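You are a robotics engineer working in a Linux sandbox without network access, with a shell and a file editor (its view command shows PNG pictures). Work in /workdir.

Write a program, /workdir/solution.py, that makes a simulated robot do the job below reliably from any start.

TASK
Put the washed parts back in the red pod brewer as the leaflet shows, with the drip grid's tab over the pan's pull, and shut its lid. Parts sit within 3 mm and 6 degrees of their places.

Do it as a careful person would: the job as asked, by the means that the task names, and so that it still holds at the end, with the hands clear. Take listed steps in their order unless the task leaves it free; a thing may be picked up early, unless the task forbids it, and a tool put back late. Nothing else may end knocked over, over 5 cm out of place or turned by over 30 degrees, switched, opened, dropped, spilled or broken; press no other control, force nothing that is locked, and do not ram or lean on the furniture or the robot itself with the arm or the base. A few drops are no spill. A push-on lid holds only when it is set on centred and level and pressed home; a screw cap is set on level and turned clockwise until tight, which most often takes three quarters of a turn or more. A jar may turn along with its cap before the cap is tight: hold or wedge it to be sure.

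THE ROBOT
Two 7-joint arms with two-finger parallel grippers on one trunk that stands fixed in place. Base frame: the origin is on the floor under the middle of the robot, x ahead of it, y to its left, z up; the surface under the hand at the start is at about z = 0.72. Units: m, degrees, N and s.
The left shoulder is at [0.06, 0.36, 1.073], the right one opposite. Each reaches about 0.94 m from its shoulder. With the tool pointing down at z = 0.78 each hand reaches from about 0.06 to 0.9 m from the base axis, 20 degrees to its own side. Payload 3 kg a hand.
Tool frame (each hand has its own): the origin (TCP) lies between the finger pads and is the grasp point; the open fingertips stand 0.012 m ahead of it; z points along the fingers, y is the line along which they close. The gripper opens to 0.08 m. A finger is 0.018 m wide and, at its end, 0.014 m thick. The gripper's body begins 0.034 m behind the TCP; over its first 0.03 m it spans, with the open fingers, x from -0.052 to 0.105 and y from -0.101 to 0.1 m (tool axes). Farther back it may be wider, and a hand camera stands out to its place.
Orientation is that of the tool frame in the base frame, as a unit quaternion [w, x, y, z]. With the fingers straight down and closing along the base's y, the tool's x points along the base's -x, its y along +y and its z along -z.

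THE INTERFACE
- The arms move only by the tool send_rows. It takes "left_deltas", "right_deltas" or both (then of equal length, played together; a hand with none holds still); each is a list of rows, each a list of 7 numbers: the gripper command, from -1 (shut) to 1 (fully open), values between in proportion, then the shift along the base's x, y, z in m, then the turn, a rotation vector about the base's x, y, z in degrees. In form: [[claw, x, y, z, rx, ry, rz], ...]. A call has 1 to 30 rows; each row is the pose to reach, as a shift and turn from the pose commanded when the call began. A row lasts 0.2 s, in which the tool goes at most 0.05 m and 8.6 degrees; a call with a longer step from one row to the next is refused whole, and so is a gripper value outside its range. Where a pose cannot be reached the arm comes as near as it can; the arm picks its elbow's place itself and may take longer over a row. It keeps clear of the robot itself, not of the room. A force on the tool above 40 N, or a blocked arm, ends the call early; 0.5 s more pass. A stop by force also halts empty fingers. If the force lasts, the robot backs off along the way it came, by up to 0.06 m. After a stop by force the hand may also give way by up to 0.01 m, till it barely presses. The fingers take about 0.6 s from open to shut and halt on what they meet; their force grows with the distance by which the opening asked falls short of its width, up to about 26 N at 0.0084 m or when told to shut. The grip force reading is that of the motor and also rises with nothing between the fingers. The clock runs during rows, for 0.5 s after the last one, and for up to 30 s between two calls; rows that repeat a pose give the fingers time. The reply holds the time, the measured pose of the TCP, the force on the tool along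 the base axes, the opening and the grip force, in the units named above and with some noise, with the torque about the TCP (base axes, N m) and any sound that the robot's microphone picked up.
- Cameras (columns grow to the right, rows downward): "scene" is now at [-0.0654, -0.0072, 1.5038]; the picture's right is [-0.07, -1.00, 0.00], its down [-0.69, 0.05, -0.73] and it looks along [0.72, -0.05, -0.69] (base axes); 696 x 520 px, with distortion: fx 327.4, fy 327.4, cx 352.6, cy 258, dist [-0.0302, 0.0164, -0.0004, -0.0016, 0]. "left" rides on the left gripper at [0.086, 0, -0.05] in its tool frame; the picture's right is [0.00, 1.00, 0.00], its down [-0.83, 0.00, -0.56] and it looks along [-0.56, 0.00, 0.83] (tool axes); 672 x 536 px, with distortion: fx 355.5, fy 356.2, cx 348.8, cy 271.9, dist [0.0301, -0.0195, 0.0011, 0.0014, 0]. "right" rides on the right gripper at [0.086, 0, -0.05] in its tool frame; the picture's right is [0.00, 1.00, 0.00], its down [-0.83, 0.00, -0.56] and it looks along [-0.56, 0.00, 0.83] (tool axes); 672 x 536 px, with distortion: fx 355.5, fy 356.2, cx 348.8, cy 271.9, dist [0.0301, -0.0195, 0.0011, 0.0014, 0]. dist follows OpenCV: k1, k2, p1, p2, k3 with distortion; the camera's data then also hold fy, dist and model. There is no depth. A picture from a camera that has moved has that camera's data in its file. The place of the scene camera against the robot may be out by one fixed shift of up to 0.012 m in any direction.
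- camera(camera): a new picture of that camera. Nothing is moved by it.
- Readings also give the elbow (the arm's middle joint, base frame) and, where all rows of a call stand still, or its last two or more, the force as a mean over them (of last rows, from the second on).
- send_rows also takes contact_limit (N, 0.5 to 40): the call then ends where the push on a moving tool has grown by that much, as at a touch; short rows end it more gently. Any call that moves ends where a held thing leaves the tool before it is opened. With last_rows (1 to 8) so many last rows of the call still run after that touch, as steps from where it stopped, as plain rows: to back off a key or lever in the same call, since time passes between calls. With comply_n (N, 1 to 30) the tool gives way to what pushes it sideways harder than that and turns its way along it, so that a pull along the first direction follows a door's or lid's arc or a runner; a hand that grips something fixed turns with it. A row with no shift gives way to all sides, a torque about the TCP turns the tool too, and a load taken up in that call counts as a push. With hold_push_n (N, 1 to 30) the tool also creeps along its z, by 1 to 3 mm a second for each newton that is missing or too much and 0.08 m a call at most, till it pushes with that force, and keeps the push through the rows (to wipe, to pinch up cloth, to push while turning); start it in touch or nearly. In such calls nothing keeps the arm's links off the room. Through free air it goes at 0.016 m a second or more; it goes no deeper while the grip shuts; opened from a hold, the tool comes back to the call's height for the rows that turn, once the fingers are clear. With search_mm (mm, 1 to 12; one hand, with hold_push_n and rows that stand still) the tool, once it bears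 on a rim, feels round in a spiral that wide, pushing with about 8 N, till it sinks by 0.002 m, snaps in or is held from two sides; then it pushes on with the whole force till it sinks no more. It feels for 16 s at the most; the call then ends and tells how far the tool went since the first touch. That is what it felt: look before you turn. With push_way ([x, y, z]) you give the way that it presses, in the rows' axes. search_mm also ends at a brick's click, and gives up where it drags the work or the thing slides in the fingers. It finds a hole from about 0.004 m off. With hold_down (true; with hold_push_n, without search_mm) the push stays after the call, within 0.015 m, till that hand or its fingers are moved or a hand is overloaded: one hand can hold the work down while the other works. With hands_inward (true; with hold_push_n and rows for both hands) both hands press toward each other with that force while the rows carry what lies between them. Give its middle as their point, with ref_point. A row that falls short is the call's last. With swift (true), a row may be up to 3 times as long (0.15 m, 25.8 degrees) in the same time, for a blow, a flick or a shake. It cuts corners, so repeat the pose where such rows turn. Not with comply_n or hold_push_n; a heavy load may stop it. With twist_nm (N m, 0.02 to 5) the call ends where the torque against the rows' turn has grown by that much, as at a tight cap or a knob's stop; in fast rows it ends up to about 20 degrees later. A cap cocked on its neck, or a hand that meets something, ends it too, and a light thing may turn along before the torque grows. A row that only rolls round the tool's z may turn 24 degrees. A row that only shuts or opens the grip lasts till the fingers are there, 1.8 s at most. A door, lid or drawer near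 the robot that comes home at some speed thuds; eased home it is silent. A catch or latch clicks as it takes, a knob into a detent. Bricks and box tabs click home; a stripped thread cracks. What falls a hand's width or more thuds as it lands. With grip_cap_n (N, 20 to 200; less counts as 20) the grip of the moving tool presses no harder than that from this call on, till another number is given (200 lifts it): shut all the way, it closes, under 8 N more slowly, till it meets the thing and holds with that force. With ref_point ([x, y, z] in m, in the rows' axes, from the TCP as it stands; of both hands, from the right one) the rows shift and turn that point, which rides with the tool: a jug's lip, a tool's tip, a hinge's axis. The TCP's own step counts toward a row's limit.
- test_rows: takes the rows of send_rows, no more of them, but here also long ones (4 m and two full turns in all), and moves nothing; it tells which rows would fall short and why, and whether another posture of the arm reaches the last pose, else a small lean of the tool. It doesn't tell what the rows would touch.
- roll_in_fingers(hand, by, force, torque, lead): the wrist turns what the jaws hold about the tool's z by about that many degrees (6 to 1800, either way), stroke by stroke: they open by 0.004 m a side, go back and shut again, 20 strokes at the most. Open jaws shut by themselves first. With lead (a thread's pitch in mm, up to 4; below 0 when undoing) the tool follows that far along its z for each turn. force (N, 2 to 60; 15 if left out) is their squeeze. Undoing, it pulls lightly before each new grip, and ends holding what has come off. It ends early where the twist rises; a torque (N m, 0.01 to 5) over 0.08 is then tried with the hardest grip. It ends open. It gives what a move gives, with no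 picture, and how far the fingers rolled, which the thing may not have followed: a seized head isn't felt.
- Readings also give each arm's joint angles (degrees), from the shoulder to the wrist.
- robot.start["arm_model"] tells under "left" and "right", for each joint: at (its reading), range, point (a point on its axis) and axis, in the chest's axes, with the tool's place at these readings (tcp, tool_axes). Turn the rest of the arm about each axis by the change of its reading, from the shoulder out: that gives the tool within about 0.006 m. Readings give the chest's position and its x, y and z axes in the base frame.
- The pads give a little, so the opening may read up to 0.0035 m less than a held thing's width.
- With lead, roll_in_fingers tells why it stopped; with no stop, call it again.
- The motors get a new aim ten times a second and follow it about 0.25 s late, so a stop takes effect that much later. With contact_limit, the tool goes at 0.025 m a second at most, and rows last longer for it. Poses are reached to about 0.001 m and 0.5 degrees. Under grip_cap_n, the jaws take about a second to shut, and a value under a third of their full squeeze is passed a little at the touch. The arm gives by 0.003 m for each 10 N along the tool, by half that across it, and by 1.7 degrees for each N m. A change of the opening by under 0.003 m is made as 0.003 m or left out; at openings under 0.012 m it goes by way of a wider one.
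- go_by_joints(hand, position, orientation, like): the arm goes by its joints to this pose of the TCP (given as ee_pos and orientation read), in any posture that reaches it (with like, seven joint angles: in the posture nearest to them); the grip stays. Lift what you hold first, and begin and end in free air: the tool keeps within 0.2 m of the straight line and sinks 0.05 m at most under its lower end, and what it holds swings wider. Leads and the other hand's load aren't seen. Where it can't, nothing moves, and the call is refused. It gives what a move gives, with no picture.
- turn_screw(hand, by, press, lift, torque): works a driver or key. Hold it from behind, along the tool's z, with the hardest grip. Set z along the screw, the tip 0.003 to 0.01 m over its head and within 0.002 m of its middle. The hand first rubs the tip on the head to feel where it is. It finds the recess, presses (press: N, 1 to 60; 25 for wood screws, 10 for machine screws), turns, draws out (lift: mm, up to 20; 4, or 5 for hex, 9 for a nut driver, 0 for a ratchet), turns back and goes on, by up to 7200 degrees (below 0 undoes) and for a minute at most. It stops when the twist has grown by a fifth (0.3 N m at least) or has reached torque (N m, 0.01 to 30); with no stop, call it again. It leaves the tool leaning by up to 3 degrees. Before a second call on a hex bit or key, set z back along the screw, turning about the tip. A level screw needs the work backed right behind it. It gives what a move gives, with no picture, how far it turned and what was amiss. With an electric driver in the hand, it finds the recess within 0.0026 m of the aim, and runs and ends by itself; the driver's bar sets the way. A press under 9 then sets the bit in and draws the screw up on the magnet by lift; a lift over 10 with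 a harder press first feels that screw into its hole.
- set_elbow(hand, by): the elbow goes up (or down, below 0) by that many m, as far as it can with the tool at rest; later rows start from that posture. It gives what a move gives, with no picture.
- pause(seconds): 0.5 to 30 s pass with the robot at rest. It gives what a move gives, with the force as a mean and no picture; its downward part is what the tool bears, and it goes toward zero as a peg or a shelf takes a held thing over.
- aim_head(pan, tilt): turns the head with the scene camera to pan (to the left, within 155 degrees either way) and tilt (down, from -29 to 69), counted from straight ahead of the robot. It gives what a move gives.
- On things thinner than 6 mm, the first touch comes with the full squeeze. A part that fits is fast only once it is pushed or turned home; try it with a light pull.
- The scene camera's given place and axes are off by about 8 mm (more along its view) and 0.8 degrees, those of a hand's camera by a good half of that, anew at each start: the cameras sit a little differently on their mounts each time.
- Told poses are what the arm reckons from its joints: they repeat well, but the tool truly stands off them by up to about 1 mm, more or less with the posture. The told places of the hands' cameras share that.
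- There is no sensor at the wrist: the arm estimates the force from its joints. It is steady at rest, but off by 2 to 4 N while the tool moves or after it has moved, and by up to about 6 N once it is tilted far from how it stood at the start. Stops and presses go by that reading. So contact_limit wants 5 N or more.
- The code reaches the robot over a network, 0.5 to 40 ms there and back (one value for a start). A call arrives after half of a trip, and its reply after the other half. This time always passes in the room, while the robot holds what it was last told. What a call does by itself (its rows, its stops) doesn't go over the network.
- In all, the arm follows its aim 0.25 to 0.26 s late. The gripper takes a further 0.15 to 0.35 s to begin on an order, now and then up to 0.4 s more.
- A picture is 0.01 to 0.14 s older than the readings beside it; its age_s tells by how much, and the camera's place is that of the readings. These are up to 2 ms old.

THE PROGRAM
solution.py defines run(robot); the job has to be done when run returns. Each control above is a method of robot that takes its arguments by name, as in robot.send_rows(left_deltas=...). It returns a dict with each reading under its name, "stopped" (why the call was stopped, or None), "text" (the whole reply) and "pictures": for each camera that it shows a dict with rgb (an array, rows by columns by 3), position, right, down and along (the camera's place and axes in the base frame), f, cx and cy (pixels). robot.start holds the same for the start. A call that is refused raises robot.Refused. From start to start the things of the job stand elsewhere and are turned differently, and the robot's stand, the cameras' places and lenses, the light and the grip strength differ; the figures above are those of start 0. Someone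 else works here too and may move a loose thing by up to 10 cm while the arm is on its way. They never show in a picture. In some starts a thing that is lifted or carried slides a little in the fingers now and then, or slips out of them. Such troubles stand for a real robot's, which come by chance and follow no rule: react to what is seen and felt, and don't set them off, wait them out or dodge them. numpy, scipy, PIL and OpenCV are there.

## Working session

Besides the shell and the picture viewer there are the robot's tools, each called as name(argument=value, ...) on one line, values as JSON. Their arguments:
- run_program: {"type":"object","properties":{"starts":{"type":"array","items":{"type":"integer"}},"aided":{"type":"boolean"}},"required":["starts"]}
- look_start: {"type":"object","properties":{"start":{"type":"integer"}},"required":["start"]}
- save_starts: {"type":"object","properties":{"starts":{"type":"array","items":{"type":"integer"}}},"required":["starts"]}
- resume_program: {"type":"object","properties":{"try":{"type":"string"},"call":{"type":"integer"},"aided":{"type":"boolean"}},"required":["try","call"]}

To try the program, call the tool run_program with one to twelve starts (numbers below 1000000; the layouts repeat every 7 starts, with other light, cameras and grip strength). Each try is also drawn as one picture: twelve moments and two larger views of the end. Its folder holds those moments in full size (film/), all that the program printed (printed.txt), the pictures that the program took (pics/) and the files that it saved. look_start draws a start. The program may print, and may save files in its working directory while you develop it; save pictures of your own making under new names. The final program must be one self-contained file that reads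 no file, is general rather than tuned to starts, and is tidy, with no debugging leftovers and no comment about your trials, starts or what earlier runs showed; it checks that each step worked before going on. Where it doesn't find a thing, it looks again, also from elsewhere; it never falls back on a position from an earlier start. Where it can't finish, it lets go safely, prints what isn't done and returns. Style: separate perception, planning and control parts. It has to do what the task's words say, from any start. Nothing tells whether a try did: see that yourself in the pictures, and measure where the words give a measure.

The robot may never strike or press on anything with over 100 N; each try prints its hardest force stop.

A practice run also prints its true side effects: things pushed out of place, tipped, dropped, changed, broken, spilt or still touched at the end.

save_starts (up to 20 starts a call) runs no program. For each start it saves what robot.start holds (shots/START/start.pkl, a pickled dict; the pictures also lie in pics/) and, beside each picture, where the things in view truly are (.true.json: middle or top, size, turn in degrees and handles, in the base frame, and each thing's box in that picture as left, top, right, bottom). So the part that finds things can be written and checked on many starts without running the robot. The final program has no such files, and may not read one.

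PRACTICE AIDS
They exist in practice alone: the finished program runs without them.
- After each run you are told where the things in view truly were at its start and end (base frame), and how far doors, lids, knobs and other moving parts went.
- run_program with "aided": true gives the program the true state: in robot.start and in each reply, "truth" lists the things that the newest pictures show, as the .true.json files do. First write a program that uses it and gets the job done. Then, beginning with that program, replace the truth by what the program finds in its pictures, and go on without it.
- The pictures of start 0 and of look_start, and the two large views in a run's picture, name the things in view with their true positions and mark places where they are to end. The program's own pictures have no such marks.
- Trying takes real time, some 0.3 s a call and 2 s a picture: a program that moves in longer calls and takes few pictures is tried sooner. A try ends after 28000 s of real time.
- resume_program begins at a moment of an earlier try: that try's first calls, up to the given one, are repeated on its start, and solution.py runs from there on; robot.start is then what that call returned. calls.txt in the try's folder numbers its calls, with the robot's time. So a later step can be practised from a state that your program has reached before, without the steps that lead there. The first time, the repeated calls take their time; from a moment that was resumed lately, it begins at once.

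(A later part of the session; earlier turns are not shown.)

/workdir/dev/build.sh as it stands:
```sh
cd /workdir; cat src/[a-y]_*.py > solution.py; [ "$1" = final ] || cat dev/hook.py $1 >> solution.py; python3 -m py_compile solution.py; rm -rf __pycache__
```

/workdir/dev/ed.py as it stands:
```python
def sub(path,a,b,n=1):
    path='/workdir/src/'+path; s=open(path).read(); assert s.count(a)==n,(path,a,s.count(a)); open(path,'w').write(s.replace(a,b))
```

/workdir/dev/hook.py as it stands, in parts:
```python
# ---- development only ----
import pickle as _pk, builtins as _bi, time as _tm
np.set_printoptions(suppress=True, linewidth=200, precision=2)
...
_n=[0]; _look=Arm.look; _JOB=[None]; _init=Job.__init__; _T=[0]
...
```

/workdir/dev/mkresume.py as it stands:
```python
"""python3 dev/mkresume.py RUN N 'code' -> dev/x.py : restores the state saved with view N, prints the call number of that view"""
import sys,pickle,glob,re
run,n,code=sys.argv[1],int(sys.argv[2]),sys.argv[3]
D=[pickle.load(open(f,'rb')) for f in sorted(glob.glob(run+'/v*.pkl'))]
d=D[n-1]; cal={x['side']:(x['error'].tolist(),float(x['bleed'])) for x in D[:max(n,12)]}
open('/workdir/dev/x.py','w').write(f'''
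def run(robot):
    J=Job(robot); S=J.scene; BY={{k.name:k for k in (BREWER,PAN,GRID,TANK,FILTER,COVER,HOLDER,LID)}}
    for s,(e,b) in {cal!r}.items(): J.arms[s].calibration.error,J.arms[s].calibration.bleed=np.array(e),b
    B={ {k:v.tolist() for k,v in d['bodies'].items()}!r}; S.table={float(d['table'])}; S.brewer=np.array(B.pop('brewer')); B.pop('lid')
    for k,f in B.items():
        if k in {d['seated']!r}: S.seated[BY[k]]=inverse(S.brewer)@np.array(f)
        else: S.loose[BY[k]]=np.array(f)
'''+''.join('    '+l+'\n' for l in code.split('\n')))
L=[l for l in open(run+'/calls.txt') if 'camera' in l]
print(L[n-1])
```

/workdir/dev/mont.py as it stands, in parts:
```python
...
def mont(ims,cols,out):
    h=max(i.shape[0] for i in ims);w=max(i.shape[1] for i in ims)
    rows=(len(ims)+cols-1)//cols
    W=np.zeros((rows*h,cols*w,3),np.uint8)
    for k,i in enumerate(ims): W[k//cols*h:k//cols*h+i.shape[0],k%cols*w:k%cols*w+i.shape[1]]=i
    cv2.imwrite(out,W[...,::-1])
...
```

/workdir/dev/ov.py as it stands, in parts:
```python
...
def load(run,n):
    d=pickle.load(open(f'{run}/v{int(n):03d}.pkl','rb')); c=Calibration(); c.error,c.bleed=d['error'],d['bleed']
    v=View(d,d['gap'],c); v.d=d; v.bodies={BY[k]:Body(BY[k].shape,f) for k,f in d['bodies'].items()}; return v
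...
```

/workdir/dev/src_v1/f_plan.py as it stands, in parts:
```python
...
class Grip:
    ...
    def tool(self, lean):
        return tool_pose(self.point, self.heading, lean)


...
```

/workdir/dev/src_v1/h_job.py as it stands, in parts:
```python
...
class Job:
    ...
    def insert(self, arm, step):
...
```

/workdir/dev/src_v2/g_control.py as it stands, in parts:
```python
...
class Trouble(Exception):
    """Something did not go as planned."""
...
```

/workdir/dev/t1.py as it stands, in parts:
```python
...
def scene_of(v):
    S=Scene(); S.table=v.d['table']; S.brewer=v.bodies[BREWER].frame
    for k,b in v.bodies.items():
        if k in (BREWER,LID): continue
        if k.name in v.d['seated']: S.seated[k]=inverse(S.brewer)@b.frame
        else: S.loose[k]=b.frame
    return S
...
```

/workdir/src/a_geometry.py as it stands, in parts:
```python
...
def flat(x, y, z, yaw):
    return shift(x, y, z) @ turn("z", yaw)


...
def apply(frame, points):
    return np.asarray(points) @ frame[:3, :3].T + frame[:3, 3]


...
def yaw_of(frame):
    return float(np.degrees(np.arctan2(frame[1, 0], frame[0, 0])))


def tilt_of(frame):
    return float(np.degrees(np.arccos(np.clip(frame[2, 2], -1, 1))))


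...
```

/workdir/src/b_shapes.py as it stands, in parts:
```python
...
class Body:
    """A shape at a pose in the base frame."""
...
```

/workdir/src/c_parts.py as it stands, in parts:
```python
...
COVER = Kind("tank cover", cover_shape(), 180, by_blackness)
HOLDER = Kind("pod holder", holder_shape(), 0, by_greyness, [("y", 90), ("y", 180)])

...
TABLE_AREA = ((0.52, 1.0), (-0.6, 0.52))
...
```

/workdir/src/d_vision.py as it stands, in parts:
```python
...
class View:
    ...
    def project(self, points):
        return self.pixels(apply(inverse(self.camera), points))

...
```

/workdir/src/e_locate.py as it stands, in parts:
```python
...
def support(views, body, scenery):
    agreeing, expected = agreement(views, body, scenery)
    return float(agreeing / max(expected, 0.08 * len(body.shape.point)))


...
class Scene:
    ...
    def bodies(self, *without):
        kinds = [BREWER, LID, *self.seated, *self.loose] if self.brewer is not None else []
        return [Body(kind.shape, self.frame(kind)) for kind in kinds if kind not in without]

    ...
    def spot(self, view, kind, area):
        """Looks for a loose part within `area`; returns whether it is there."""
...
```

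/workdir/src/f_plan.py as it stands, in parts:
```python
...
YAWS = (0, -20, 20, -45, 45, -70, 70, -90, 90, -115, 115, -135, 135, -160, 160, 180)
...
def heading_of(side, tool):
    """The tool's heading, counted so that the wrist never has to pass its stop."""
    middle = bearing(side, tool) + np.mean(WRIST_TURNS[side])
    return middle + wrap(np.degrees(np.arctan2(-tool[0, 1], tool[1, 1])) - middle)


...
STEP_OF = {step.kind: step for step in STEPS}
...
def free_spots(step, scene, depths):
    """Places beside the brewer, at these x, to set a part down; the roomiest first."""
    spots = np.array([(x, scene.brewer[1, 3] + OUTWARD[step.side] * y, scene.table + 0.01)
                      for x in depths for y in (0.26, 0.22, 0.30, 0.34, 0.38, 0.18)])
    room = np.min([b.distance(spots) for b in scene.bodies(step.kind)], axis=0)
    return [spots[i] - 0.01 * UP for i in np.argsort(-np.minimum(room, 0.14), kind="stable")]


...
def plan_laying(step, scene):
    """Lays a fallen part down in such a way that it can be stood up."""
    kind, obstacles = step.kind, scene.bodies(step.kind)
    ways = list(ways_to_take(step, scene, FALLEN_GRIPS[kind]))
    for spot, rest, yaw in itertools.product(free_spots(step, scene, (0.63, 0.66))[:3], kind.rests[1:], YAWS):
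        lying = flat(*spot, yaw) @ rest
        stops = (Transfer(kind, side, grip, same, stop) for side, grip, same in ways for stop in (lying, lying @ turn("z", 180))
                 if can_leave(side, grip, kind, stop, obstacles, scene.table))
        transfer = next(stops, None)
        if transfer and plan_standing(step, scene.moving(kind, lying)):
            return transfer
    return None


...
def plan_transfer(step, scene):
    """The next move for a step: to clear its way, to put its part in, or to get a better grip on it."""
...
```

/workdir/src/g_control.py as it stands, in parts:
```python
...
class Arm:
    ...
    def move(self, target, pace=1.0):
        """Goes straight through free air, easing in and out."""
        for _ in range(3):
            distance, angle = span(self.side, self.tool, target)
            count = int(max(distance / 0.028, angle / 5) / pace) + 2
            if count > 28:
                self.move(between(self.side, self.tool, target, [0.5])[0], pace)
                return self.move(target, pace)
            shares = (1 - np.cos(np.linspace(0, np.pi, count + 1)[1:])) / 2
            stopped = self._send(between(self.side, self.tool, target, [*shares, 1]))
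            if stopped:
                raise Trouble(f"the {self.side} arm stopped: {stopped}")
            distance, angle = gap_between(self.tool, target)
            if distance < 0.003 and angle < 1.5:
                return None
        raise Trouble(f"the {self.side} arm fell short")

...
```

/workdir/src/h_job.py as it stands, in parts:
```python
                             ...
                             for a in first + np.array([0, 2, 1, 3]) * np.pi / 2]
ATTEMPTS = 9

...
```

View /workdir/runs/020_start9/film.png

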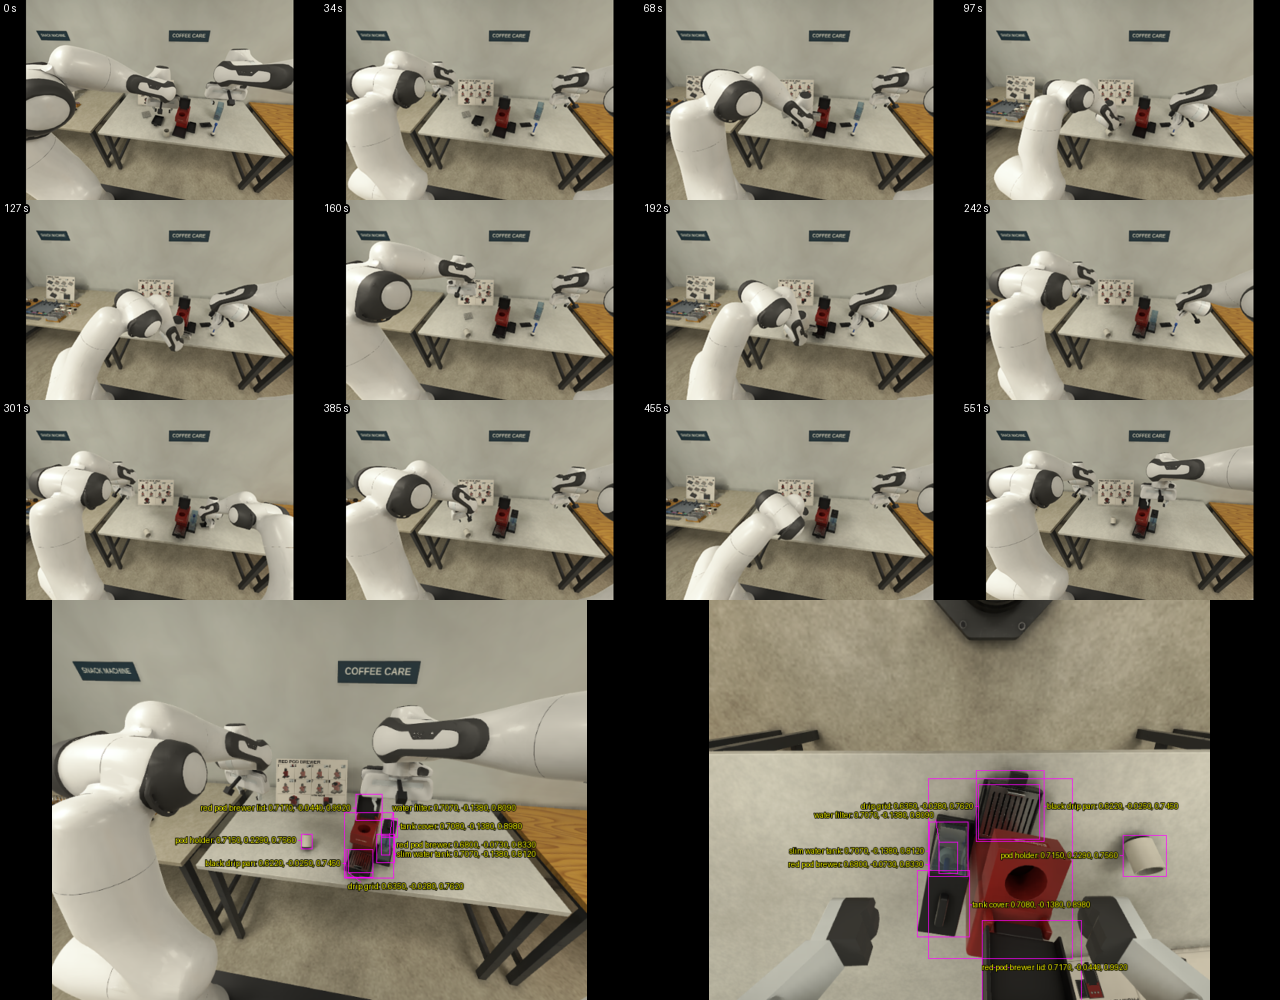

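```bash
cd /workdir && cat dev/ov.py dev/show.py | head -60; python3 - <<'E'
import pickle
for n in (11,12,14,15,19):
    d=pickle.load(open(f'runs/020_start9/v{n:03d}.pkl','rb')); print(n,{k:v for k,v in d['truth'].items() if 'holder' in k})
E
```

```text
"""python3 dev/ov.py RUN cols scale half kind1,kind2 n1 n2 ... : overlays of the state saved with the NEXT view's bodies if suffix +"""
import sys; sys.path.insert(0,'/workdir/dev')
from core import *
BY={k.name:k for k in (BREWER,PAN,GRID,TANK,FILTER,COVER,HOLDER,LID)}
def load(run,n):
    d=pickle.load(open(f'{run}/v{int(n):03d}.pkl','rb')); c=Calibration(); c.error,c.bleed=d['error'],d['bleed']
    v=View(d,d['gap'],c); v.d=d; v.bodies={BY[k]:Body(BY[k].shape,f) for k,f in d['bodies'].items()}; return v
F=np.array([1e3]*3+[57.296]*3)
np.set_printoptions(suppress=True,linewidth=200,precision=2)
def crop(v,es,sc=2,g=.7,pad=25):
    im=draw(v,es,sc,g,0); P=(np.array(v.rgb.shape[1::-1])-1-np.vstack([e.pixel for e in es]))*sc
    if not len(P): return im[::2,::2].copy()
    x0,y0=np.maximum(P.min(0)-pad*sc,0).astype(int); x1,y1=(P.max(0)+pad*sc).astype(int)
    return im[y0:y1,x0:x1].copy()
def over(run,n,kind,sc=2,g=.7,frame=None,pad=25):
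    v=load(run,n); b=v.bodies[kind] if frame is None else Body(kind.shape,frame)
    e=Edges(v,b,[x for k,x in v.bodies.items() if k is not kind]).search(2.5)
    im=crop(v,[e],sc,g,pad); cv2.putText(im,f'{n} {kind.name}',(3,14),0,.5,(255,0,0),1); return im
import sys; sys.path.insert(0,'/workdir/dev')
from ov import *
ims=[]
for a in sys.argv[3:]:
    r,n=a.split(':'); v=load('/workdir/runs/'+r,n); im=np.ascontiguousarray((v.rgb*255).astype(np.uint8)[::-1,::-1]); 
    im=cv2.resize(im,None,fx=float(sys.argv[2]),fy=float(sys.argv[2]),interpolation=cv2.INTER_CUBIC)
    cv2.putText(im,a,(3,14),0,.5,(255,0,0),1); ims.append(im)
mont(ims,int(sys.argv[1]),'/workdir/dev/m.png')
11 {'pod holder': {'name': 'pod holder', 'centre': [0.715, 0.229, 0.756], 'size': [0.051, 0.051, 0.064], 'yaw': 90.0, 'tilt': 36, 'foot_top_z': [0.714, 0.799]}}
12 {'pod holder': {'name': 'pod holder', 'centre': [0.715, 0.229, 0.756], 'size': [0.051, 0.051, 0.064], 'yaw': 90.0, 'tilt': 36, 'foot_top_z': [0.714, 0.799]}}
14 {'pod holder': {'name': 'pod holder', 'centre': [0.715, 0.229, 0.756], 'size': [0.051, 0.051, 0.064], 'yaw': 90.0, 'tilt': 36, 'foot_top_z': [0.714, 0.799]}}
15 {'pod holder': {'name': 'pod holder', 'centre': [0.715, 0.229, 0.756], 'size': [0.051, 0.051, 0.064], 'yaw': 90.0, 'tilt': 36, 'foot_top_z': [0.714, 0.799]}}
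19 {'pod holder': {'name': 'pod holder', 'centre': [0.715, 0.229, 0.756], 'size': [0.051, 0.051, 0.064], 'yaw': 90.0, 'tilt': 36, 'foot_top_z': [0.714, 0.799]}}
```

```bash
cd /workdir && python3 - <<'E'
import sys; sys.path.insert(0,'dev')
from ov import *
ims=[]
for n in (11,12,14,15,19):
    v=load('runs/020_start9',n); p=v.project(np.array([0.715,0.229,0.756])).astype(int)
    im=(v.rgb*255).astype(np.uint8); x,y=p
    c=im[max(y-50,0):y+50,max(x-50,0):x+50][::-1,::-1]
    if c.size: ims.append(cv2.resize(c,None,fx=4,fy=4,interpolation=cv2.INTER_CUBIC))
mont(ims,3,'dev/m.png')
E
```

```text
(no output)
```

View /workdir/dev/m.png

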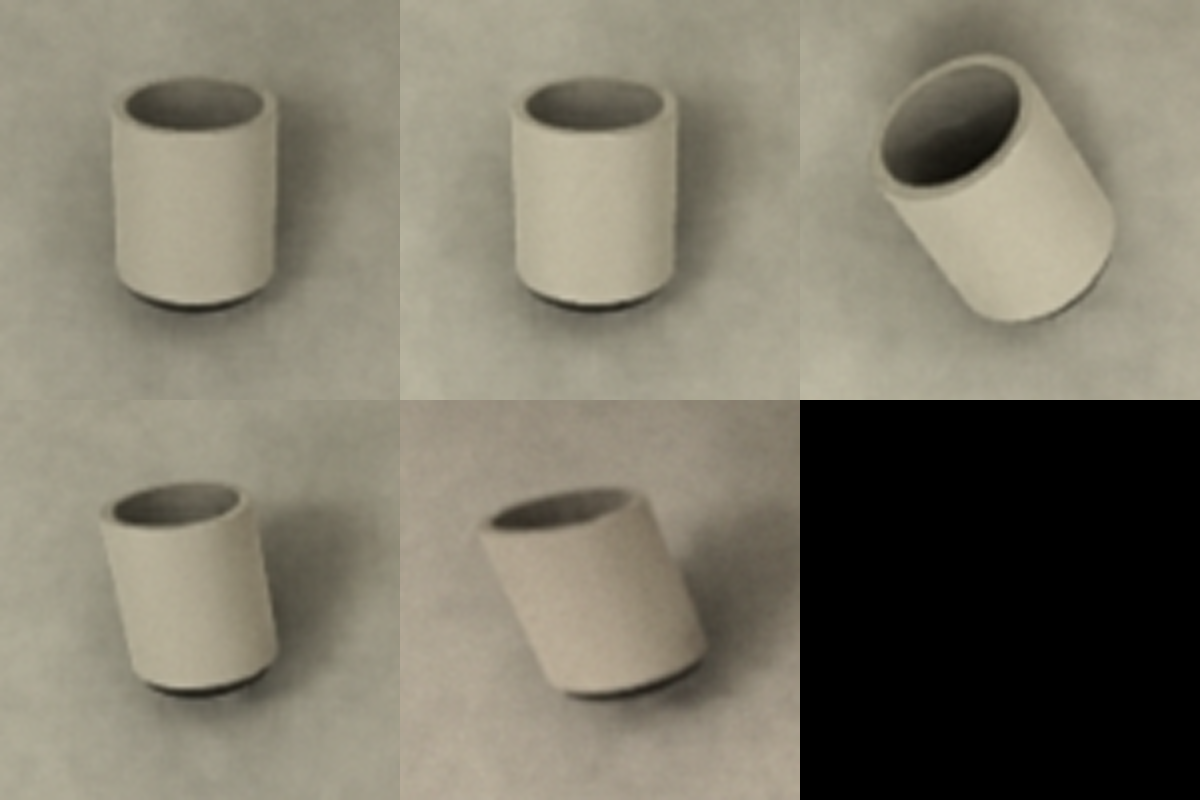

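```bash
cd /workdir && grep -n "def is_fallen" -A4 src/*.py; python3 - <<'E'
import sys; sys.path.insert(0,'dev')
from ed import sub
sub('c_parts.py','[("y", 90), ("y", 180)])','[("y", 90), ("y", 36), ("y", 180)])')
sub('g_control.py','''            if stopped:
                raise Trouble(f"the {self.side} arm stopped: {stopped}")''','''            if stopped and "left the tool" not in stopped:      # a slip is told by the opening
                raise Trouble(f"the {self.side} arm stopped: {stopped}")''')
sub('f_plan.py','''    for spot, rest, yaw in itertools.product(free_spots(step, scene, (0.63, 0.66))[:3], kind.rests[1:], YAWS):
        lying = flat(*spot, yaw) @ rest
''','''    for spot, yaw in itertools.product(free_spots(step, scene, (0.63, 0.66))[:3], YAWS):
        lying = flat(*spot, yaw) @ kind.rests[1]
''')
E
grep -n "rests" src/*.py; bash dev/build.sh; python3 - <<'E'
import sys; sys.path.insert(0,'dev')
from t1 import *
for n in (11,12,13,14,15,19):
    v=load('runs/020_start9',n); S=scene_of(v); S.loose.pop(HOLDER,None)
    r=S.spot(v,HOLDER,TABLE_AREA)
    if r:
        f=S.loose[HOLDER]; print(n,apply(f,HOLDER.middle)*1e3,yaw_of(f),tilt_of(f),support([v],Body(HOLDER.shape,f),S.bodies(HOLDER)))
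        t=plan_transfer(STEP_OF[HOLDER],S); print(t.side,heading_of(t.side,t.tool),180-tilt_of(t.tool),t.stop, t.tool[:3,1])
    else: print(n,r)
E
```

```text
src/a_geometry.py:82:def is_fallen(frame):
src/a_geometry.py-83-    return tilt_of(frame) > 45
src/a_geometry.py-84-
src/a_geometry.py-85-
src/a_geometry.py-86-def gap_between(a, b):
src/c_parts.py:98:    `falls` are the ways in which it may tip over; `rests` are its poses on a level, upright first.
src/c_parts.py:105:        self.rests = [np.eye(4)] + [shift(z=-Body(shape, frame).lowest()) @ frame for frame in tipped]
src/e_locate.py:169:    """Searches the part of the table in `area` (x and y limits) for a thing in one of its rests."""
src/e_locate.py:319:        for rest in kind.rests:
src/f_plan.py:366:        lying = flat(*spot, yaw) @ kind.rests[1]
11 [713.58 228.88 757.55] 4.377951223456136 35.99303961563649 0.9310344827586207
left 4.3775536476489805 20.993039618850503 None [-0.08  1.    0.  ]
12 [713.51 228.92 757.55] 4.630716308441446 35.992719677679446 0.9246575342465754
left 4.630337472539644 20.99271968059773 None [-0.08  1.    0.  ]
13 [713.44 228.05 757.42] 5.510874512530671 35.99683160883064 0.9006622516556292
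left 5.510532989813342 20.996831611201003 None [-0.1  1.   0. ]
14 [713.96 228.6  757.54] 4.372702899389361 35.99557415089997 0.8962264150943396
left 4.372493528251525 20.995574151791004 None [-0.08  1.    0.  ]
15 [714.08 228.68 757.62] 4.554267455009405 35.99201908250999 0.8961038961038961
left 4.55469000079087 20.992019086140942 None [-0.08  1.   -0.  ]
19 [713.83 226.3  757.58] 5.3910680291597375 36.00208871817564 0.8198757763975155
left 5.391216991938691 21.002088718626254 None [-0.09  1.   -0.  ]
```

```bash
cd /workdir && python3 - <<'E'
import sys; sys.path.insert(0,'dev')
from ed import sub
sub('f_plan.py','''    for spot, yaw in itertools.product(free_spots(step, scene, (0.63, 0.66))[:3], YAWS):
        lying = flat(*spot, yaw) @ kind.rests[1]
''','''    for spot, rest, yaw in itertools.product(free_spots(step, scene, (0.63, 0.66))[:3], filter(is_fallen, kind.rests), YAWS):
        lying = flat(*spot, yaw) @ rest
''')
E
tail -3 runs/018_start10/printed.txt | cut -c1-200; python3 dev/mkresume.py runs/018_start10 45 'J.surveyed={"left","right"}
S.loose.pop(FILTER,None)
for st in STEPS[3:4]: J.insist(J.fit_part,st)
J.withdraw()'; bash dev/build.sh dev/x.py; grep -n "v4[3-6]" runs/018_start10/printed.txt | cut -c1-200
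```

```text
[v51 t=275] find water filter 0.20 (0.9886,0.1892,0.7201) yaw 0.2 tilt 0 0.8s
[v52 t=279] find water filter 0.26 (0.9949,0.3206,0.7201) yaw -0.1 tilt 0 0.6s
Stopping, since the water filter is nowhere to be seen. Not done: the water filter is not in, the tank cover is not in, the pod holder is not in, the lid is not shut.
142 250.2 s camera

79:[v43 t=233] follow water filter True 0.95 [-0.1  0.3  0.2  1.4]
85:[v44 t=247] track True 0.83 (0.7008,-0.0481,0.7212) yaw -8.0 tilt 0
86:[v45 t=250] find water filter 0.10 (0.5452,-0.4714,0.7201) yaw 0.0 tilt 0 0.6s
87:[v46 t=253] find water filter 0.13 (0.5741,-0.4601,0.7201) yaw 0.1 tilt 0 0.6s
```

resume_program(try="018_start10", call=142, aided=true)

```text
start 10: the program ran to its end; ended at 449 s after 102 calls; force stops 0; side effects: none; picture: runs/021_start10/film.png
truly, at the start (base frame, m): red pod brewer middle [0.695, -0.084, 0.833], turned -98.0 degrees; pod holder middle [0.621, 0.108, 0.752], turned -101.0 degrees; slim water tank middle [0.725, -0.427, 0.8], turned -71.0 degrees; water filter middle [0.663, -0.326, 0.793], turned -111.0 degrees; tank cover middle [0.839, -0.3, 0.733], turned 5.0 degrees; black drip pan middle [0.764, 0.122, 0.733], turned -104.0 degrees; drip grid middle [0.894, 0.28, 0.73], turned -85.0 degrees; red pod brewer lid middle [0.73, -0.053, 0.992], turned to 105.0 degrees (shut 0.0, open 105.0)
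truly, at the end (base frame, m): red pod brewer middle [0.695, -0.084, 0.833], turned -98.0 degrees; pod holder middle [0.621, 0.108, 0.752], turned -101.0 degrees; slim water tank middle [0.727, -0.147, 0.812], turned -98.0 degrees; water filter middle [0.727, -0.147, 0.809], turned 156.0 degrees; tank cover middle [0.839, -0.3, 0.733], turned 5.0 degrees; black drip pan middle [0.634, -0.039, 0.745], turned -98.0 degrees; drip grid middle [0.647, -0.04, 0.762], turned -98.0 degrees; red pod brewer lid middle [0.73, -0.053, 0.992], turned to 105.0 degrees (shut 0.0, open 105.0)
truly, parts that move: red pod brewer lid turns from 0 (shut) to 105 (open) degrees: 105 at the start, 105 to 105 on the way, 105 at the end
ow the measured one at [0.662, -0.348, 0.881] >>
Setback: the water filter slipped out of the fingers.
[v10 t=360] track True 0.82 (0.7006,-0.0478,0.7211) yaw -8.0 tilt 0
[v11 t=364] inplace water filter False [0.05, 0.06]
find water filter 0.99 (0.6608,-0.3461,0.7199) yaw 0.2 tilt 0 0.7s

PLAN water filter at (0.6608,-0.3461,0.7199) yaw 0.2 tilt 0: ('water filter', 'right', 'w 0.02 heading 45 lean 15 stop', None) 1.1s
[v12 t=371] follow water filter True 1.00 [-0.3  0.  -0.4  1.6]
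[v13 t=373] follow water filter True 0.93 [0.1 0.4 0.2 1.4]
  feel False [-0.4  0.2  0.9] short [ 0.2 -0.5  0.2]
  gap 0.02 44.5
<<stop 383.1 stopped in row 8 (right hand): the held thing left the tool; the commanded pose is now the measured one at [0.703, -0.221, 0.878] >>
Setback: the water filter slipped out of the fingers.
[v14 t=388] track True 0.82 (0.7006,-0.0480,0.7209) yaw -8.1 tilt 0
[v15 t=392] inplace water filter False [0.0, 0.0]
find water filter 0.99 (0.6822,-0.2647,0.7199) yaw -0.1 tilt 0 0.7s

PLAN water filter at (0.6822,-0.2647,0.7199) yaw -0.1 tilt 0: ('water filter', 'right', 'w 0.02 heading 45 lean 15 stop', None) 1.1s
[v16 t=400] follow water filter True 0.99 [-0.5  0.2 -0.3  0.7]
[v17 t=401] follow water filter True 0.88 [ 0.2  0.1 -0.   1.2]
  feel False [0.9 0.  0.7] short [0.2 0.4 0.8]
  gap 0.02 45.4
[v18 t=414] (brewer 0.97 [ 0.1 -0.2 -0.4]) held 0.88 hold [ 0.9 -0.2 -0.5  0.1 -0.1 -0. ] at [  0.2   1.3 179.2   0.2  -0.2   0. ] ERR [0.5 0.2 0.6] tilt 0.0/0
[v19 t=416] (brewer 0.97 [-0.1 -0.1 -0. ]) held 0.86 hold [ 0.9 -0.2 -0.5  0.1 -0.1 -0. ] at [  0.4   0.3 166.    0.2  -0.2  -0. ] ERR [0.5 0.1 0.4] tilt 0.0/0
  feel False [ 3.4  0.5 -0.2] short [-0. -1. -0.]
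[v20 t=422] (brewer 0.86 [0.1 0.1 0.2]) held 0.98 hold [ 0.9 -0.2 -0.5  0.1 -0.1 -0. ] at [-0.8 -0.9 59.7 -0.3  0.2 -0. ] ERR [1.  0.9 0.2] tilt 0.0/0
  feel True [1.8 0.  0.7] short [ 0.4 -1.1  3.6]
[v21 t=427] (brewer 0.51 [ 0.1 -0.3  0. ]) held 0.14 hold [ 0.9 -0.2 -0.5  0.1 -0.1 -0. ] at [ 0.6  0.3  6.2  0.1 -0.1 -0. ] ERR [1.1 0.2 0.9] tilt 0.0/0
  feel False [0.8 0.5 6.7] short [0.7 0.5 3.8]
  press 12 [ 0.2  1.8 12.1] z 0.8962
<<short right 7 mm 0.1 deg goal (0.7292,-0.1407,0.9182) yaw -98.0 tilt 165 heading 82 stretch 0.595 [16.5, 34.3, -0.9, 95.2, 20.0, 46.0, -79.6] >>
[v22 t=445] (brewer 0.80 [0.2 0.2 0.2]) placed water filter 0.62 [ 0.4  0.3 -2.3 -0.4  0.   0. ] ERR [ 1.4  1.  -1.5] tilt 2.1/0
placed water filter 0.56 [ 0.3 -1.1 -0.   0.   0.   0. ] ERR [ 1.  -0.8  0.8] tilt 2.1/0
```

```bash
cd /workdir && head -40 runs/021_start10/printed.txt | cut -c1-220
```

```text
[v1 t=253] inplace water filter False [0.06, 0.0]
find water filter 0.18 (0.5823,-0.0685,0.7201) yaw 0.3 tilt 0 0.7s
find water filter 0.83 (0.6289,-0.3673,0.7381) yaw 49.6 tilt 93 5.1s

PLAN water filter at (0.6289,-0.3673,0.7381) yaw 49.6 tilt 93: ('water filter', 'right', 'w 0.01 heading -94 lean 3 stop', '(0.5571,-0.3081,0.7384) yaw 180.0 tilt 93') 3.5s
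[v2 t=269] follow water filter True 0.80 [ 0.5 -0.6 -0.1 -0. ]
[v3 t=272] follow water filter True 0.71 [ 0.1  0.2  0.  -0. ]
  feel False [1.5 0.6 0.2] short [0.3 0.2 0.3]
  gap 0.0089 44.8
[v4 t=287] (brewer 0.00 [0. 0. 0.]) held 0.81 hold [-2.3 -0.1 -3.9 -0.1 -2.  -0.4] at [-144.6 -182.7   22.6   -6.6   91.1    6.4] ERR [ 2.3 -0.   2.7] tilt 91.3/93
  feel False [ 1.  -0.3  4.9] short [1.2 0.2 4. ]
<<short right 3 mm 0.8 deg goal (0.6453,-0.3087,0.7909) yaw 179.9 tilt 176 heading -0 stretch 0.521 [-9.0, 35.6, 13.8, 113.7, -13.3, 37.6, 13.8] >>

PLAN water filter at (0.5571,-0.3081,0.7384) yaw 180.0 tilt 93: ('water filter', 'right', 'w 0.02 heading -0 lean 33 stop', '(0.6608,-0.3481,0.7201) yaw 70.0 tilt 0') 1.1s
[v5 t=302] follow water filter True 0.87 [0.1 4.3 0.9 0. ]
[v6 t=305] follow water filter True 0.80 [ 0.4 -0.3 -0.5  0. ]
  feel False [ 3.8 -0.8  0.7] short [ 0.6  0.1 -0.1]
  gap 0.0189 45.2
[v7 t=326] (brewer 0.78 [-0.6 -0.2 -1.4]) held 0.91 hold [ 0.6 -0.4  0.2  0.  -0.1 -0.7] at [ -35.3 -209.8    4.    -1.    -0.4   78.4] ERR [-0.1  0.2  0.1] tilt 0.8/1
  feel False [ 0.  -0.3  0.6] short [0.1 0.  0.3]

PLAN water filter at (0.6608,-0.3481,0.7201) yaw 70.0 tilt 0: ('water filter', 'right', 'w 0.02 heading 40 lean 15 stop', None) 1.1s
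UNWIND right
[v8 t=346] follow water filter True 1.00 [ 0.2  1.1 -0.4 -0.2]
[v9 t=348] follow water filter True 0.93 [-0.   0.3  0.   1.1]
  feel False [ 2.8 -0.1  0.3] short [-0.4  0.4  0.2]
  gap 0.02 45.7
<<stop 355.2 stopped in row 4 (right hand): the held thing left the tool; the commanded pose is now the measured one at [0.662, -0.348, 0.881] >>
Setback: the water filter slipped out of the fingers.
[v10 t=360] track True 0.82 (0.7006,-0.0478,0.7211) yaw -8.0 tilt 0
[v11 t=364] inplace water filter False [0.05, 0.06]
find water filter 0.99 (0.6608,-0.3461,0.7199) yaw 0.2 tilt 0 0.7s

PLAN water filter at (0.6608,-0.3461,0.7199) yaw 0.2 tilt 0: ('water filter', 'right', 'w 0.02 heading 45 lean 15 stop', None) 1.1s
[v12 t=371] follow water filter True 1.00 [-0.3  0.  -0.4  1.6]
[v13 t=373] follow water filter True 0.93 [0.1 0.4 0.2 1.4]
  feel False [-0.4  0.2  0.9] short [ 0.2 -0.5  0.2]
  gap 0.02 44.5
<<stop 383.1 stopped in row 8 (right hand): the held thing left the tool; the commanded pose is now the measured one at [0.703, -0.221, 0.878] >>
Setback: the water filter slipped out of the fingers.
```

```bash
cd /workdir && python3 - <<'E'
s=open('dev/hook.py').read()
s=s.replace("import pickle as _pk, builtins as _bi, time as _tm","""import pickle as _pk, builtins as _rb, time as _tm
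class _bi:
    f=open('log.txt','a',buffering=1)
    def print(*a,**k): _rb.print(*a,file=_bi.f,**k); _bi.f.flush()
def print(*a,**k): _rb.print(f'[{_T[0]:.0f}s v{_n[0]}]',*a,**k); _bi.print(*a,**k)""")
open('dev/hook.py','w').write(s)
import sys; sys.path.insert(0,'dev')
from ed import sub
sub('h_job.py','ATTEMPTS = 9','ATTEMPTS = 14')
E
bash dev/build.sh
```

```text
(no output)
```

run_program(starts=[8,15,20,21,22,23,24,25,26,27,28,29], aided=true)

```text
start 8: the program ran to its end; ended at 737 s after 552 calls; force stops 0; side effects: none; picture: runs/022_start8/film.png
truly, at the start (base frame, m): red pod brewer middle [0.728, -0.026, 0.833], turned -96.0 degrees; pod holder middle [0.601, 0.131, 0.752], turned -106.0 degrees; slim water tank middle [0.862, -0.385, 0.8], turned -93.0 degrees; water filter middle [0.625, -0.242, 0.793], turned -53.0 degrees; tank cover middle [0.739, -0.252, 0.733], turned 19.0 degrees; black drip pan middle [0.672, 0.265, 0.733], turned -47.0 degrees; drip grid middle [0.841, 0.191, 0.73], turned -114.0 degrees; red pod brewer lid middle [0.762, 0.007, 0.992], turned to 105.0 degrees (shut 0.0, open 105.0)
truly, at the end (base frame, m): red pod brewer middle [0.724, -0.03, 0.833], turned -96.0 degrees; slim water tank middle [0.759, -0.092, 0.812], turned -96.0 degrees; water filter middle [0.759, -0.092, 0.809], turned -15.0 degrees; tank cover middle [0.758, -0.093, 0.898], turned 84.0 degrees; black drip pan middle [0.662, 0.011, 0.745], turned -96.0 degrees; drip grid middle [0.674, 0.009, 0.762], turned -96.0 degrees; red pod brewer lid middle [0.691, 0.009, 0.939], turned to 0.0 degrees (shut 0.0, open 105.0)
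truly, parts that move: red pod brewer lid turns from 0 (shut) to 105 (open) degrees: 105 at the start, -0 to 105 on the way, 0 at the end
[254s v73] Setback: the water tank does not go in.
[520s v151] Setback: the pod holder does not go in.
[615s v190] Setback: the pod holder does not go in.
[731s v200] All parts are in place and the lid is shut.

start 15: the program ran to its end; ended at 531 s after 328 calls; force stops 0; side effects: none; picture: runs/022_start15/film.png
truly, at the start (base frame, m): red pod brewer middle [0.728, -0.026, 0.833], turned -96.0 degrees; pod holder middle [0.601, 0.131, 0.752], turned -106.0 degrees; slim water tank middle [0.862, -0.385, 0.8], turned -93.0 degrees; water filter middle [0.625, -0.242, 0.793], turned -53.0 degrees; tank cover middle [0.739, -0.252, 0.733], turned 19.0 degrees; black drip pan middle [0.672, 0.265, 0.733], turned -47.0 degrees; drip grid middle [0.841, 0.191, 0.73], turned -114.0 degrees; red pod brewer lid middle [0.762, 0.007, 0.992], turned to 105.0 degrees (shut 0.0, open 105.0)
truly, at the end (base frame, m): red pod brewer middle [0.724, -0.023, 0.833], turned -96.0 degrees; slim water tank middle [0.758, -0.085, 0.812], turned -96.0 degrees; water filter middle [0.759, -0.085, 0.809], turned -14.0 degrees; tank cover middle [0.759, -0.084, 0.898], turned 84.0 degrees; black drip pan middle [0.662, 0.02, 0.745], turned -96.0 degrees; drip grid middle [0.675, 0.019, 0.762], turned -96.0 degrees; red pod brewer lid middle [0.691, 0.017, 0.939], turned to -0.0 degrees (shut 0.0, open 105.0)
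truly, parts that move: red pod brewer lid turns from 0 (shut) to 105 (open) degrees: 105 at the start, -0 to 105 on the way, -0 at the end
[257s v67] Setback: the water tank does not go in.
[316s v77] Setback: the water filter slipped out of the fingers.
[526s v103] All parts are in place and the lid is shut.

start 20: the program ran to its end; ended at 425 s after 217 calls; force stops 0; side effects: none; picture: runs/022_start20/film.png
truly, at the start (base frame, m): red pod brewer middle [0.684, -0.066, 0.833], turned -71.0 degrees; pod holder middle [0.701, 0.114, 0.752], turned -90.0 degrees; slim water tank middle [0.728, -0.404, 0.8], turned -83.0 degrees; water filter middle [0.724, -0.275, 0.793], turned -65.0 degrees; tank cover middle [0.843, -0.29, 0.733], turned -10.0 degrees; black drip pan middle [0.632, 0.22, 0.733], turned -85.0 degrees; drip grid middle [0.826, 0.32, 0.73], turned -94.0 degrees; red pod brewer lid middle [0.701, -0.022, 0.992], turned to 105.0 degrees (shut 0.0, open 105.0)
truly, at the end (base frame, m): red pod brewer middle [0.68, -0.068, 0.833], turned -70.0 degrees; slim water tank middle [0.738, -0.109, 0.812], turned -70.0 degrees; water filter middle [0.739, -0.109, 0.809], turned -1.0 degrees; tank cover middle [0.738, -0.109, 0.898], turned 110.0 degrees; black drip pan middle [0.606, -0.057, 0.745], turned -70.0 degrees; drip grid middle [0.619, -0.053, 0.762], turned -70.0 degrees; red pod brewer lid middle [0.633, -0.046, 0.939], turned to -0.0 degrees (shut 0.0, open 105.0)
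truly, parts that move: red pod brewer lid turns from 0 (shut) to 105 (open) degrees: 105 at the start, -0 to 105 on the way, -0 at the end
[128s v20] Setback: the drip grid has been moved.
[136s v21] Setback: the drip grid has been moved.
[140s v22] Setback: the drip grid has been moved.
[420s v59] All parts are in place and the lid is shut.

start 21: the program ran to its end; ended at 447 s after 231 calls; force stops 0; side effects: none; picture: runs/022_start21/film.png
truly, at the start (base frame, m): red pod brewer middle [0.713, -0.042, 0.833], turned -75.0 degrees; pod holder middle [0.706, 0.12, 0.752], turned -86.0 degrees; slim water tank middle [0.731, -0.411, 0.8], turned -80.0 degrees; water filter middle [0.627, -0.216, 0.793], turned -94.0 degrees; tank cover middle [0.784, -0.245, 0.733], turned 18.0 degrees; black drip pan middle [0.634, 0.218, 0.733], turned -91.0 degrees; drip grid middle [0.854, 0.172, 0.73], turned -89.0 degrees; red pod brewer lid middle [0.733, 0.0, 0.992], turned to 105.0 degrees (shut 0.0, open 105.0)
truly, at the end (base frame, m): red pod brewer middle [0.709, -0.042, 0.833], turned -75.0 degrees; slim water tank middle [0.763, -0.088, 0.812], turned -75.0 degrees; water filter middle [0.763, -0.088, 0.809], turned -34.0 degrees; tank cover middle [0.763, -0.088, 0.898], turned 105.0 degrees; black drip pan middle [0.635, -0.024, 0.745], turned -75.0 degrees; drip grid middle [0.648, -0.021, 0.762], turned -75.0 degrees; pod brewer leaflet middle [1.025, 0.346, 0.853], turned -90.0 degrees; red pod brewer lid middle [0.664, -0.017, 0.939], turned to -0.0 degrees (shut 0.0, open 105.0)
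truly, parts that move: red pod brewer lid turns from 0 (shut) to 105 (open) degrees: 105 at the start, -0 to 105 on the way, -0 at the end
[440s v62] All parts are in place and the lid is shut.

start 22: the program ran to its end; ended at 408 s after 229 calls; force stops 0; side effects: none; picture: runs/022_start22/film.png
truly, at the start (base frame, m): red pod brewer middle [0.728, -0.026, 0.833], turned -96.0 degrees; pod holder middle [0.601, 0.131, 0.752], turned -106.0 degrees; slim water tank middle [0.862, -0.385, 0.8], turned -93.0 degrees; water filter middle [0.625, -0.242, 0.793], turned -53.0 degrees; tank cover middle [0.739, -0.252, 0.733], turned 19.0 degrees; black drip pan middle [0.672, 0.265, 0.733], turned -47.0 degrees; drip grid middle [0.841, 0.191, 0.73], turned -114.0 degrees; red pod brewer lid middle [0.762, 0.007, 0.992], turned to 105.0 degrees (shut 0.0, open 105.0)
truly, at the end (base frame, m): red pod brewer middle [0.727, -0.024, 0.833], turned -96.0 degrees; slim water tank middle [0.761, -0.087, 0.812], turned -96.0 degrees; water filter middle [0.761, -0.087, 0.809], turned -15.0 degrees; tank cover middle [0.762, -0.087, 0.898], turned 84.0 degrees; black drip pan middle [0.664, 0.02, 0.745], turned -96.0 degrees; drip grid middle [0.677, 0.019, 0.762], turned -97.0 degrees; red pod brewer lid middle [0.694, 0.016, 0.939], turned to -0.0 degrees (shut 0.0, open 105.0)
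truly, parts that move: red pod brewer lid turns from 0 (shut) to 105 (open) degrees: 105 at the start, 0 to 105 on the way, -0 at the end
[403s v62] All parts are in place and the lid is shut.

start 23: the program ran to its end; ended at 486 s after 273 calls; force stops 0; side effects: none; picture: runs/022_start23/film.png
truly, at the start (base frame, m): red pod brewer middle [0.679, -0.072, 0.833], turned -102.0 degrees; pod holder middle [0.588, 0.085, 0.752], turned -95.0 degrees; slim water tank middle [0.896, -0.402, 0.8], turned -109.0 degrees; water filter middle [0.643, -0.306, 0.793], turned -77.0 degrees; tank cover middle [0.759, -0.269, 0.733], turned 14.0 degrees; black drip pan middle [0.739, 0.191, 0.733], turned -99.0 degrees; drip grid middle [0.833, 0.331, 0.73], turned -62.0 degrees; red pod brewer lid middle [0.716, -0.043, 0.992], turned to 105.0 degrees (shut 0.0, open 105.0)
truly, at the end (base frame, m): red pod brewer middle [0.733, -0.098, 0.833], turned -104.0 degrees; slim water tank middle [0.757, -0.165, 0.812], turned -104.0 degrees; water filter middle [0.757, -0.165, 0.809], turned -45.0 degrees; tank cover middle [0.758, -0.165, 0.898], turned -104.0 degrees; black drip pan middle [0.677, -0.047, 0.745], turned -104.0 degrees; drip grid middle [0.69, -0.052, 0.762], turned -104.0 degrees; red pod brewer lid middle [0.706, -0.054, 0.939], turned to 0.0 degrees (shut 0.0, open 105.0)
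truly, parts that move: red pod brewer lid turns from 0 (shut) to 105 (open) degrees: 105 at the start, -0 to 105 on the way, 0 at the end
[25s v5] Setback: the pictures of the brewer do not agree.
[480s v73] All parts are in place and the lid is shut.

start 24: the program ran to its end; ended at 392 s after 214 calls; force stops 0; side effects: none; picture: runs/022_start24/film.png
truly, at the start (base frame, m): red pod brewer middle [0.695, -0.084, 0.833], turned -98.0 degrees; pod holder middle [0.621, 0.108, 0.752], turned -101.0 degrees; slim water tank middle [0.725, -0.427, 0.8], turned -71.0 degrees; water filter middle [0.663, -0.326, 0.793], turned -111.0 degrees; tank cover middle [0.839, -0.3, 0.733], turned 5.0 degrees; black drip pan middle [0.764, 0.122, 0.733], turned -104.0 degrees; drip grid middle [0.894, 0.28, 0.73], turned -85.0 degrees; red pod brewer lid middle [0.73, -0.053, 0.992], turned to 105.0 degrees (shut 0.0, open 105.0)
truly, at the end (base frame, m): red pod brewer middle [0.692, -0.085, 0.833], turned -98.0 degrees; slim water tank middle [0.725, -0.147, 0.812], turned -98.0 degrees; water filter middle [0.726, -0.147, 0.809], turned -75.0 degrees; tank cover middle [0.726, -0.147, 0.898], turned 82.0 degrees; black drip pan middle [0.631, -0.04, 0.745], turned -97.0 degrees; drip grid middle [0.644, -0.043, 0.762], turned -97.0 degrees; red pod brewer lid middle [0.661, -0.044, 0.939], turned to -0.0 degrees (shut 0.0, open 105.0)
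truly, parts that move: red pod brewer lid turns from 0 (shut) to 105 (open) degrees: 105 at the start, -0 to 105 on the way, -0 at the end
[386s v60] All parts are in place and the lid is shut.

start 25: the program ran to its end; ended at 441 s after 238 calls; force stops 0; side effects: none; picture: runs/022_start25/film.png
truly, at the start (base frame, m): red pod brewer middle [0.714, -0.038, 0.833], turned -78.0 degrees; pod holder middle [0.733, 0.121, 0.752], turned -91.0 degrees; slim water tank middle [0.835, -0.437, 0.8], turned -80.0 degrees; water filter middle [0.717, -0.214, 0.793], turned -69.0 degrees; tank cover middle [0.915, -0.229, 0.733], turned -3.0 degrees; black drip pan middle [0.679, 0.223, 0.733], turned -91.0 degrees; drip grid middle [0.84, 0.257, 0.73], turned -65.0 degrees; red pod brewer lid middle [0.736, 0.004, 0.992], turned to 105.0 degrees (shut 0.0, open 105.0)
truly, at the end (base frame, m): red pod brewer middle [0.711, -0.036, 0.833], turned -78.0 degrees; slim water tank middle [0.763, -0.085, 0.812], turned -78.0 degrees; water filter middle [0.763, -0.085, 0.809], turned -14.0 degrees; tank cover middle [0.763, -0.085, 0.898], turned -78.0 degrees; black drip pan middle [0.638, -0.015, 0.745], turned -78.0 degrees; drip grid middle [0.652, -0.012, 0.762], turned -78.0 degrees; red pod brewer lid middle [0.668, -0.009, 0.939], turned to 0.0 degrees (shut 0.0, open 105.0)
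truly, parts that move: red pod brewer lid turns from 0 (shut) to 105 (open) degrees: 105 at the start, 0 to 105 on the way, 0 at the end
[290s v51] Setback: the tank cover has been moved.
[434s v66] All parts are in place and the lid is shut.

start 26: the program ran to its end; ended at 477 s after 244 calls; force stops 0; side effects: none; picture: runs/022_start26/film.png
truly, at the start (base frame, m): red pod brewer middle [0.704, -0.041, 0.833], turned -74.0 degrees; pod holder middle [0.632, 0.13, 0.752], turned -78.0 degrees; slim water tank middle [0.868, -0.406, 0.8], turned -82.0 degrees; water filter middle [0.666, -0.281, 0.793], turned -121.0 degrees; tank cover middle [0.775, -0.283, 0.733], turned -26.0 degrees; black drip pan middle [0.648, 0.262, 0.733], turned -104.0 degrees; drip grid middle [0.83, 0.17, 0.73], turned -73.0 degrees; red pod brewer lid middle [0.723, 0.002, 0.992], turned to 105.0 degrees (shut 0.0, open 105.0)
truly, at the end (base frame, m): red pod brewer middle [0.701, -0.042, 0.833], turned -74.0 degrees; slim water tank middle [0.756, -0.086, 0.812], turned -74.0 degrees; water filter middle [0.757, -0.086, 0.809], turned -65.0 degrees; tank cover middle [0.757, -0.086, 0.898], turned 106.0 degrees; black drip pan middle [0.627, -0.025, 0.745], turned -74.0 degrees; drip grid middle [0.64, -0.022, 0.762], turned -74.0 degrees; red pod brewer lid middle [0.656, -0.017, 0.939], turned to -0.0 degrees (shut 0.0, open 105.0)
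truly, parts that move: red pod brewer lid turns from 0 (shut) to 105 (open) degrees: 105 at the start, -0 to 105 on the way, -0 at the end
[252s v37] Setback: the water filter slipped out of the fingers.
[472s v61] All parts are in place and the lid is shut.

start 27: the program ran to its end; ended at 407 s after 213 calls; force stops 0; side effects: none; picture: runs/022_start27/film.png
truly, at the start (base frame, m): red pod brewer middle [0.684, -0.066, 0.833], turned -71.0 degrees; pod holder middle [0.701, 0.114, 0.752], turned -90.0 degrees; slim water tank middle [0.728, -0.404, 0.8], turned -83.0 degrees; water filter middle [0.724, -0.275, 0.793], turned -65.0 degrees; tank cover middle [0.843, -0.29, 0.733], turned -10.0 degrees; black drip pan middle [0.632, 0.22, 0.733], turned -85.0 degrees; drip grid middle [0.826, 0.32, 0.73], turned -94.0 degrees; red pod brewer lid middle [0.701, -0.022, 0.992], turned to 105.0 degrees (shut 0.0, open 105.0)
truly, at the end (base frame, m): red pod brewer middle [0.682, -0.066, 0.833], turned -71.0 degrees; slim water tank middle [0.739, -0.107, 0.812], turned -70.0 degrees; water filter middle [0.74, -0.106, 0.809], turned -3.0 degrees; tank cover middle [0.739, -0.106, 0.898], turned 110.0 degrees; black drip pan middle [0.607, -0.053, 0.745], turned -71.0 degrees; drip grid middle [0.62, -0.05, 0.762], turned -71.0 degrees; red pod brewer lid middle [0.635, -0.044, 0.939], turned to -0.0 degrees (shut 0.0, open 105.0)
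truly, parts that move: red pod brewer lid turns from 0 (shut) to 105 (open) degrees: 105 at the start, -0 to 105 on the way, -0 at the end
[403s v58] All parts are in place and the lid is shut.

start 28: the program ran to its end; ended at 469 s after 237 calls; force stops 0; side effects: none; picture: runs/022_start28/film.png
truly, at the start (base frame, m): red pod brewer middle [0.713, -0.042, 0.833], turned -75.0 degrees; pod holder middle [0.706, 0.12, 0.752], turned -86.0 degrees; slim water tank middle [0.731, -0.411, 0.8], turned -80.0 degrees; water filter middle [0.627, -0.216, 0.793], turned -94.0 degrees; tank cover middle [0.784, -0.245, 0.733], turned 18.0 degrees; black drip pan middle [0.634, 0.218, 0.733], turned -91.0 degrees; drip grid middle [0.854, 0.172, 0.73], turned -89.0 degrees; red pod brewer lid middle [0.733, 0.0, 0.992], turned to 105.0 degrees (shut 0.0, open 105.0)
truly, at the end (base frame, m): red pod brewer middle [0.71, -0.041, 0.833], turned -75.0 degrees; slim water tank middle [0.763, -0.087, 0.812], turned -76.0 degrees; water filter middle [0.763, -0.088, 0.809], turned -19.0 degrees; tank cover middle [0.764, -0.087, 0.898], turned 105.0 degrees; black drip pan middle [0.636, -0.023, 0.745], turned -75.0 degrees; drip grid middle [0.649, -0.02, 0.762], turned -76.0 degrees; pod brewer leaflet middle [1.025, 0.346, 0.853], turned -90.0 degrees; red pod brewer lid middle [0.665, -0.016, 0.939], turned to -0.0 degrees (shut 0.0, open 105.0)
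truly, parts that move: red pod brewer lid turns from 0 (shut) to 105 (open) degrees: 105 at the start, -0 to 105 on the way, -0 at the end
[139s v21] Setback: the drip grid slipped out of the fingers.
[254s v40] Setback: the water filter slipped out of the fingers.
[464s v63] All parts are in place and the lid is shut.

start 29: the program ran to its end; ended at 443 s after 249 calls; force stops 0; side effects: none; picture: runs/022_start29/film.png
truly, at the start (base frame, m): red pod brewer middle [0.728, -0.026, 0.833], turned -96.0 degrees; pod holder middle [0.601, 0.131, 0.752], turned -106.0 degrees; slim water tank middle [0.862, -0.385, 0.8], turned -93.0 degrees; water filter middle [0.625, -0.242, 0.793], turned -53.0 degrees; tank cover middle [0.739, -0.252, 0.733], turned 19.0 degrees; black drip pan middle [0.672, 0.265, 0.733], turned -47.0 degrees; drip grid middle [0.841, 0.191, 0.73], turned -114.0 degrees; red pod brewer lid middle [0.762, 0.007, 0.992], turned to 105.0 degrees (shut 0.0, open 105.0)
truly, at the end (base frame, m): red pod brewer middle [0.724, -0.024, 0.833], turned -96.0 degrees; slim water tank middle [0.758, -0.086, 0.812], turned -96.0 degrees; water filter middle [0.758, -0.086, 0.809], turned -14.0 degrees; tank cover middle [0.758, -0.086, 0.898], turned 84.0 degrees; black drip pan middle [0.661, 0.019, 0.745], turned -96.0 degrees; drip grid middle [0.674, 0.018, 0.762], turned -96.0 degrees; red pod brewer lid middle [0.691, 0.015, 0.939], turned to -0.0 degrees (shut 0.0, open 105.0)
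truly, parts that move: red pod brewer lid turns from 0 (shut) to 105 (open) degrees: 105 at the start, -0 to 105 on the way, -0 at the end
[436s v63] All parts are in place and the lid is shut.
```

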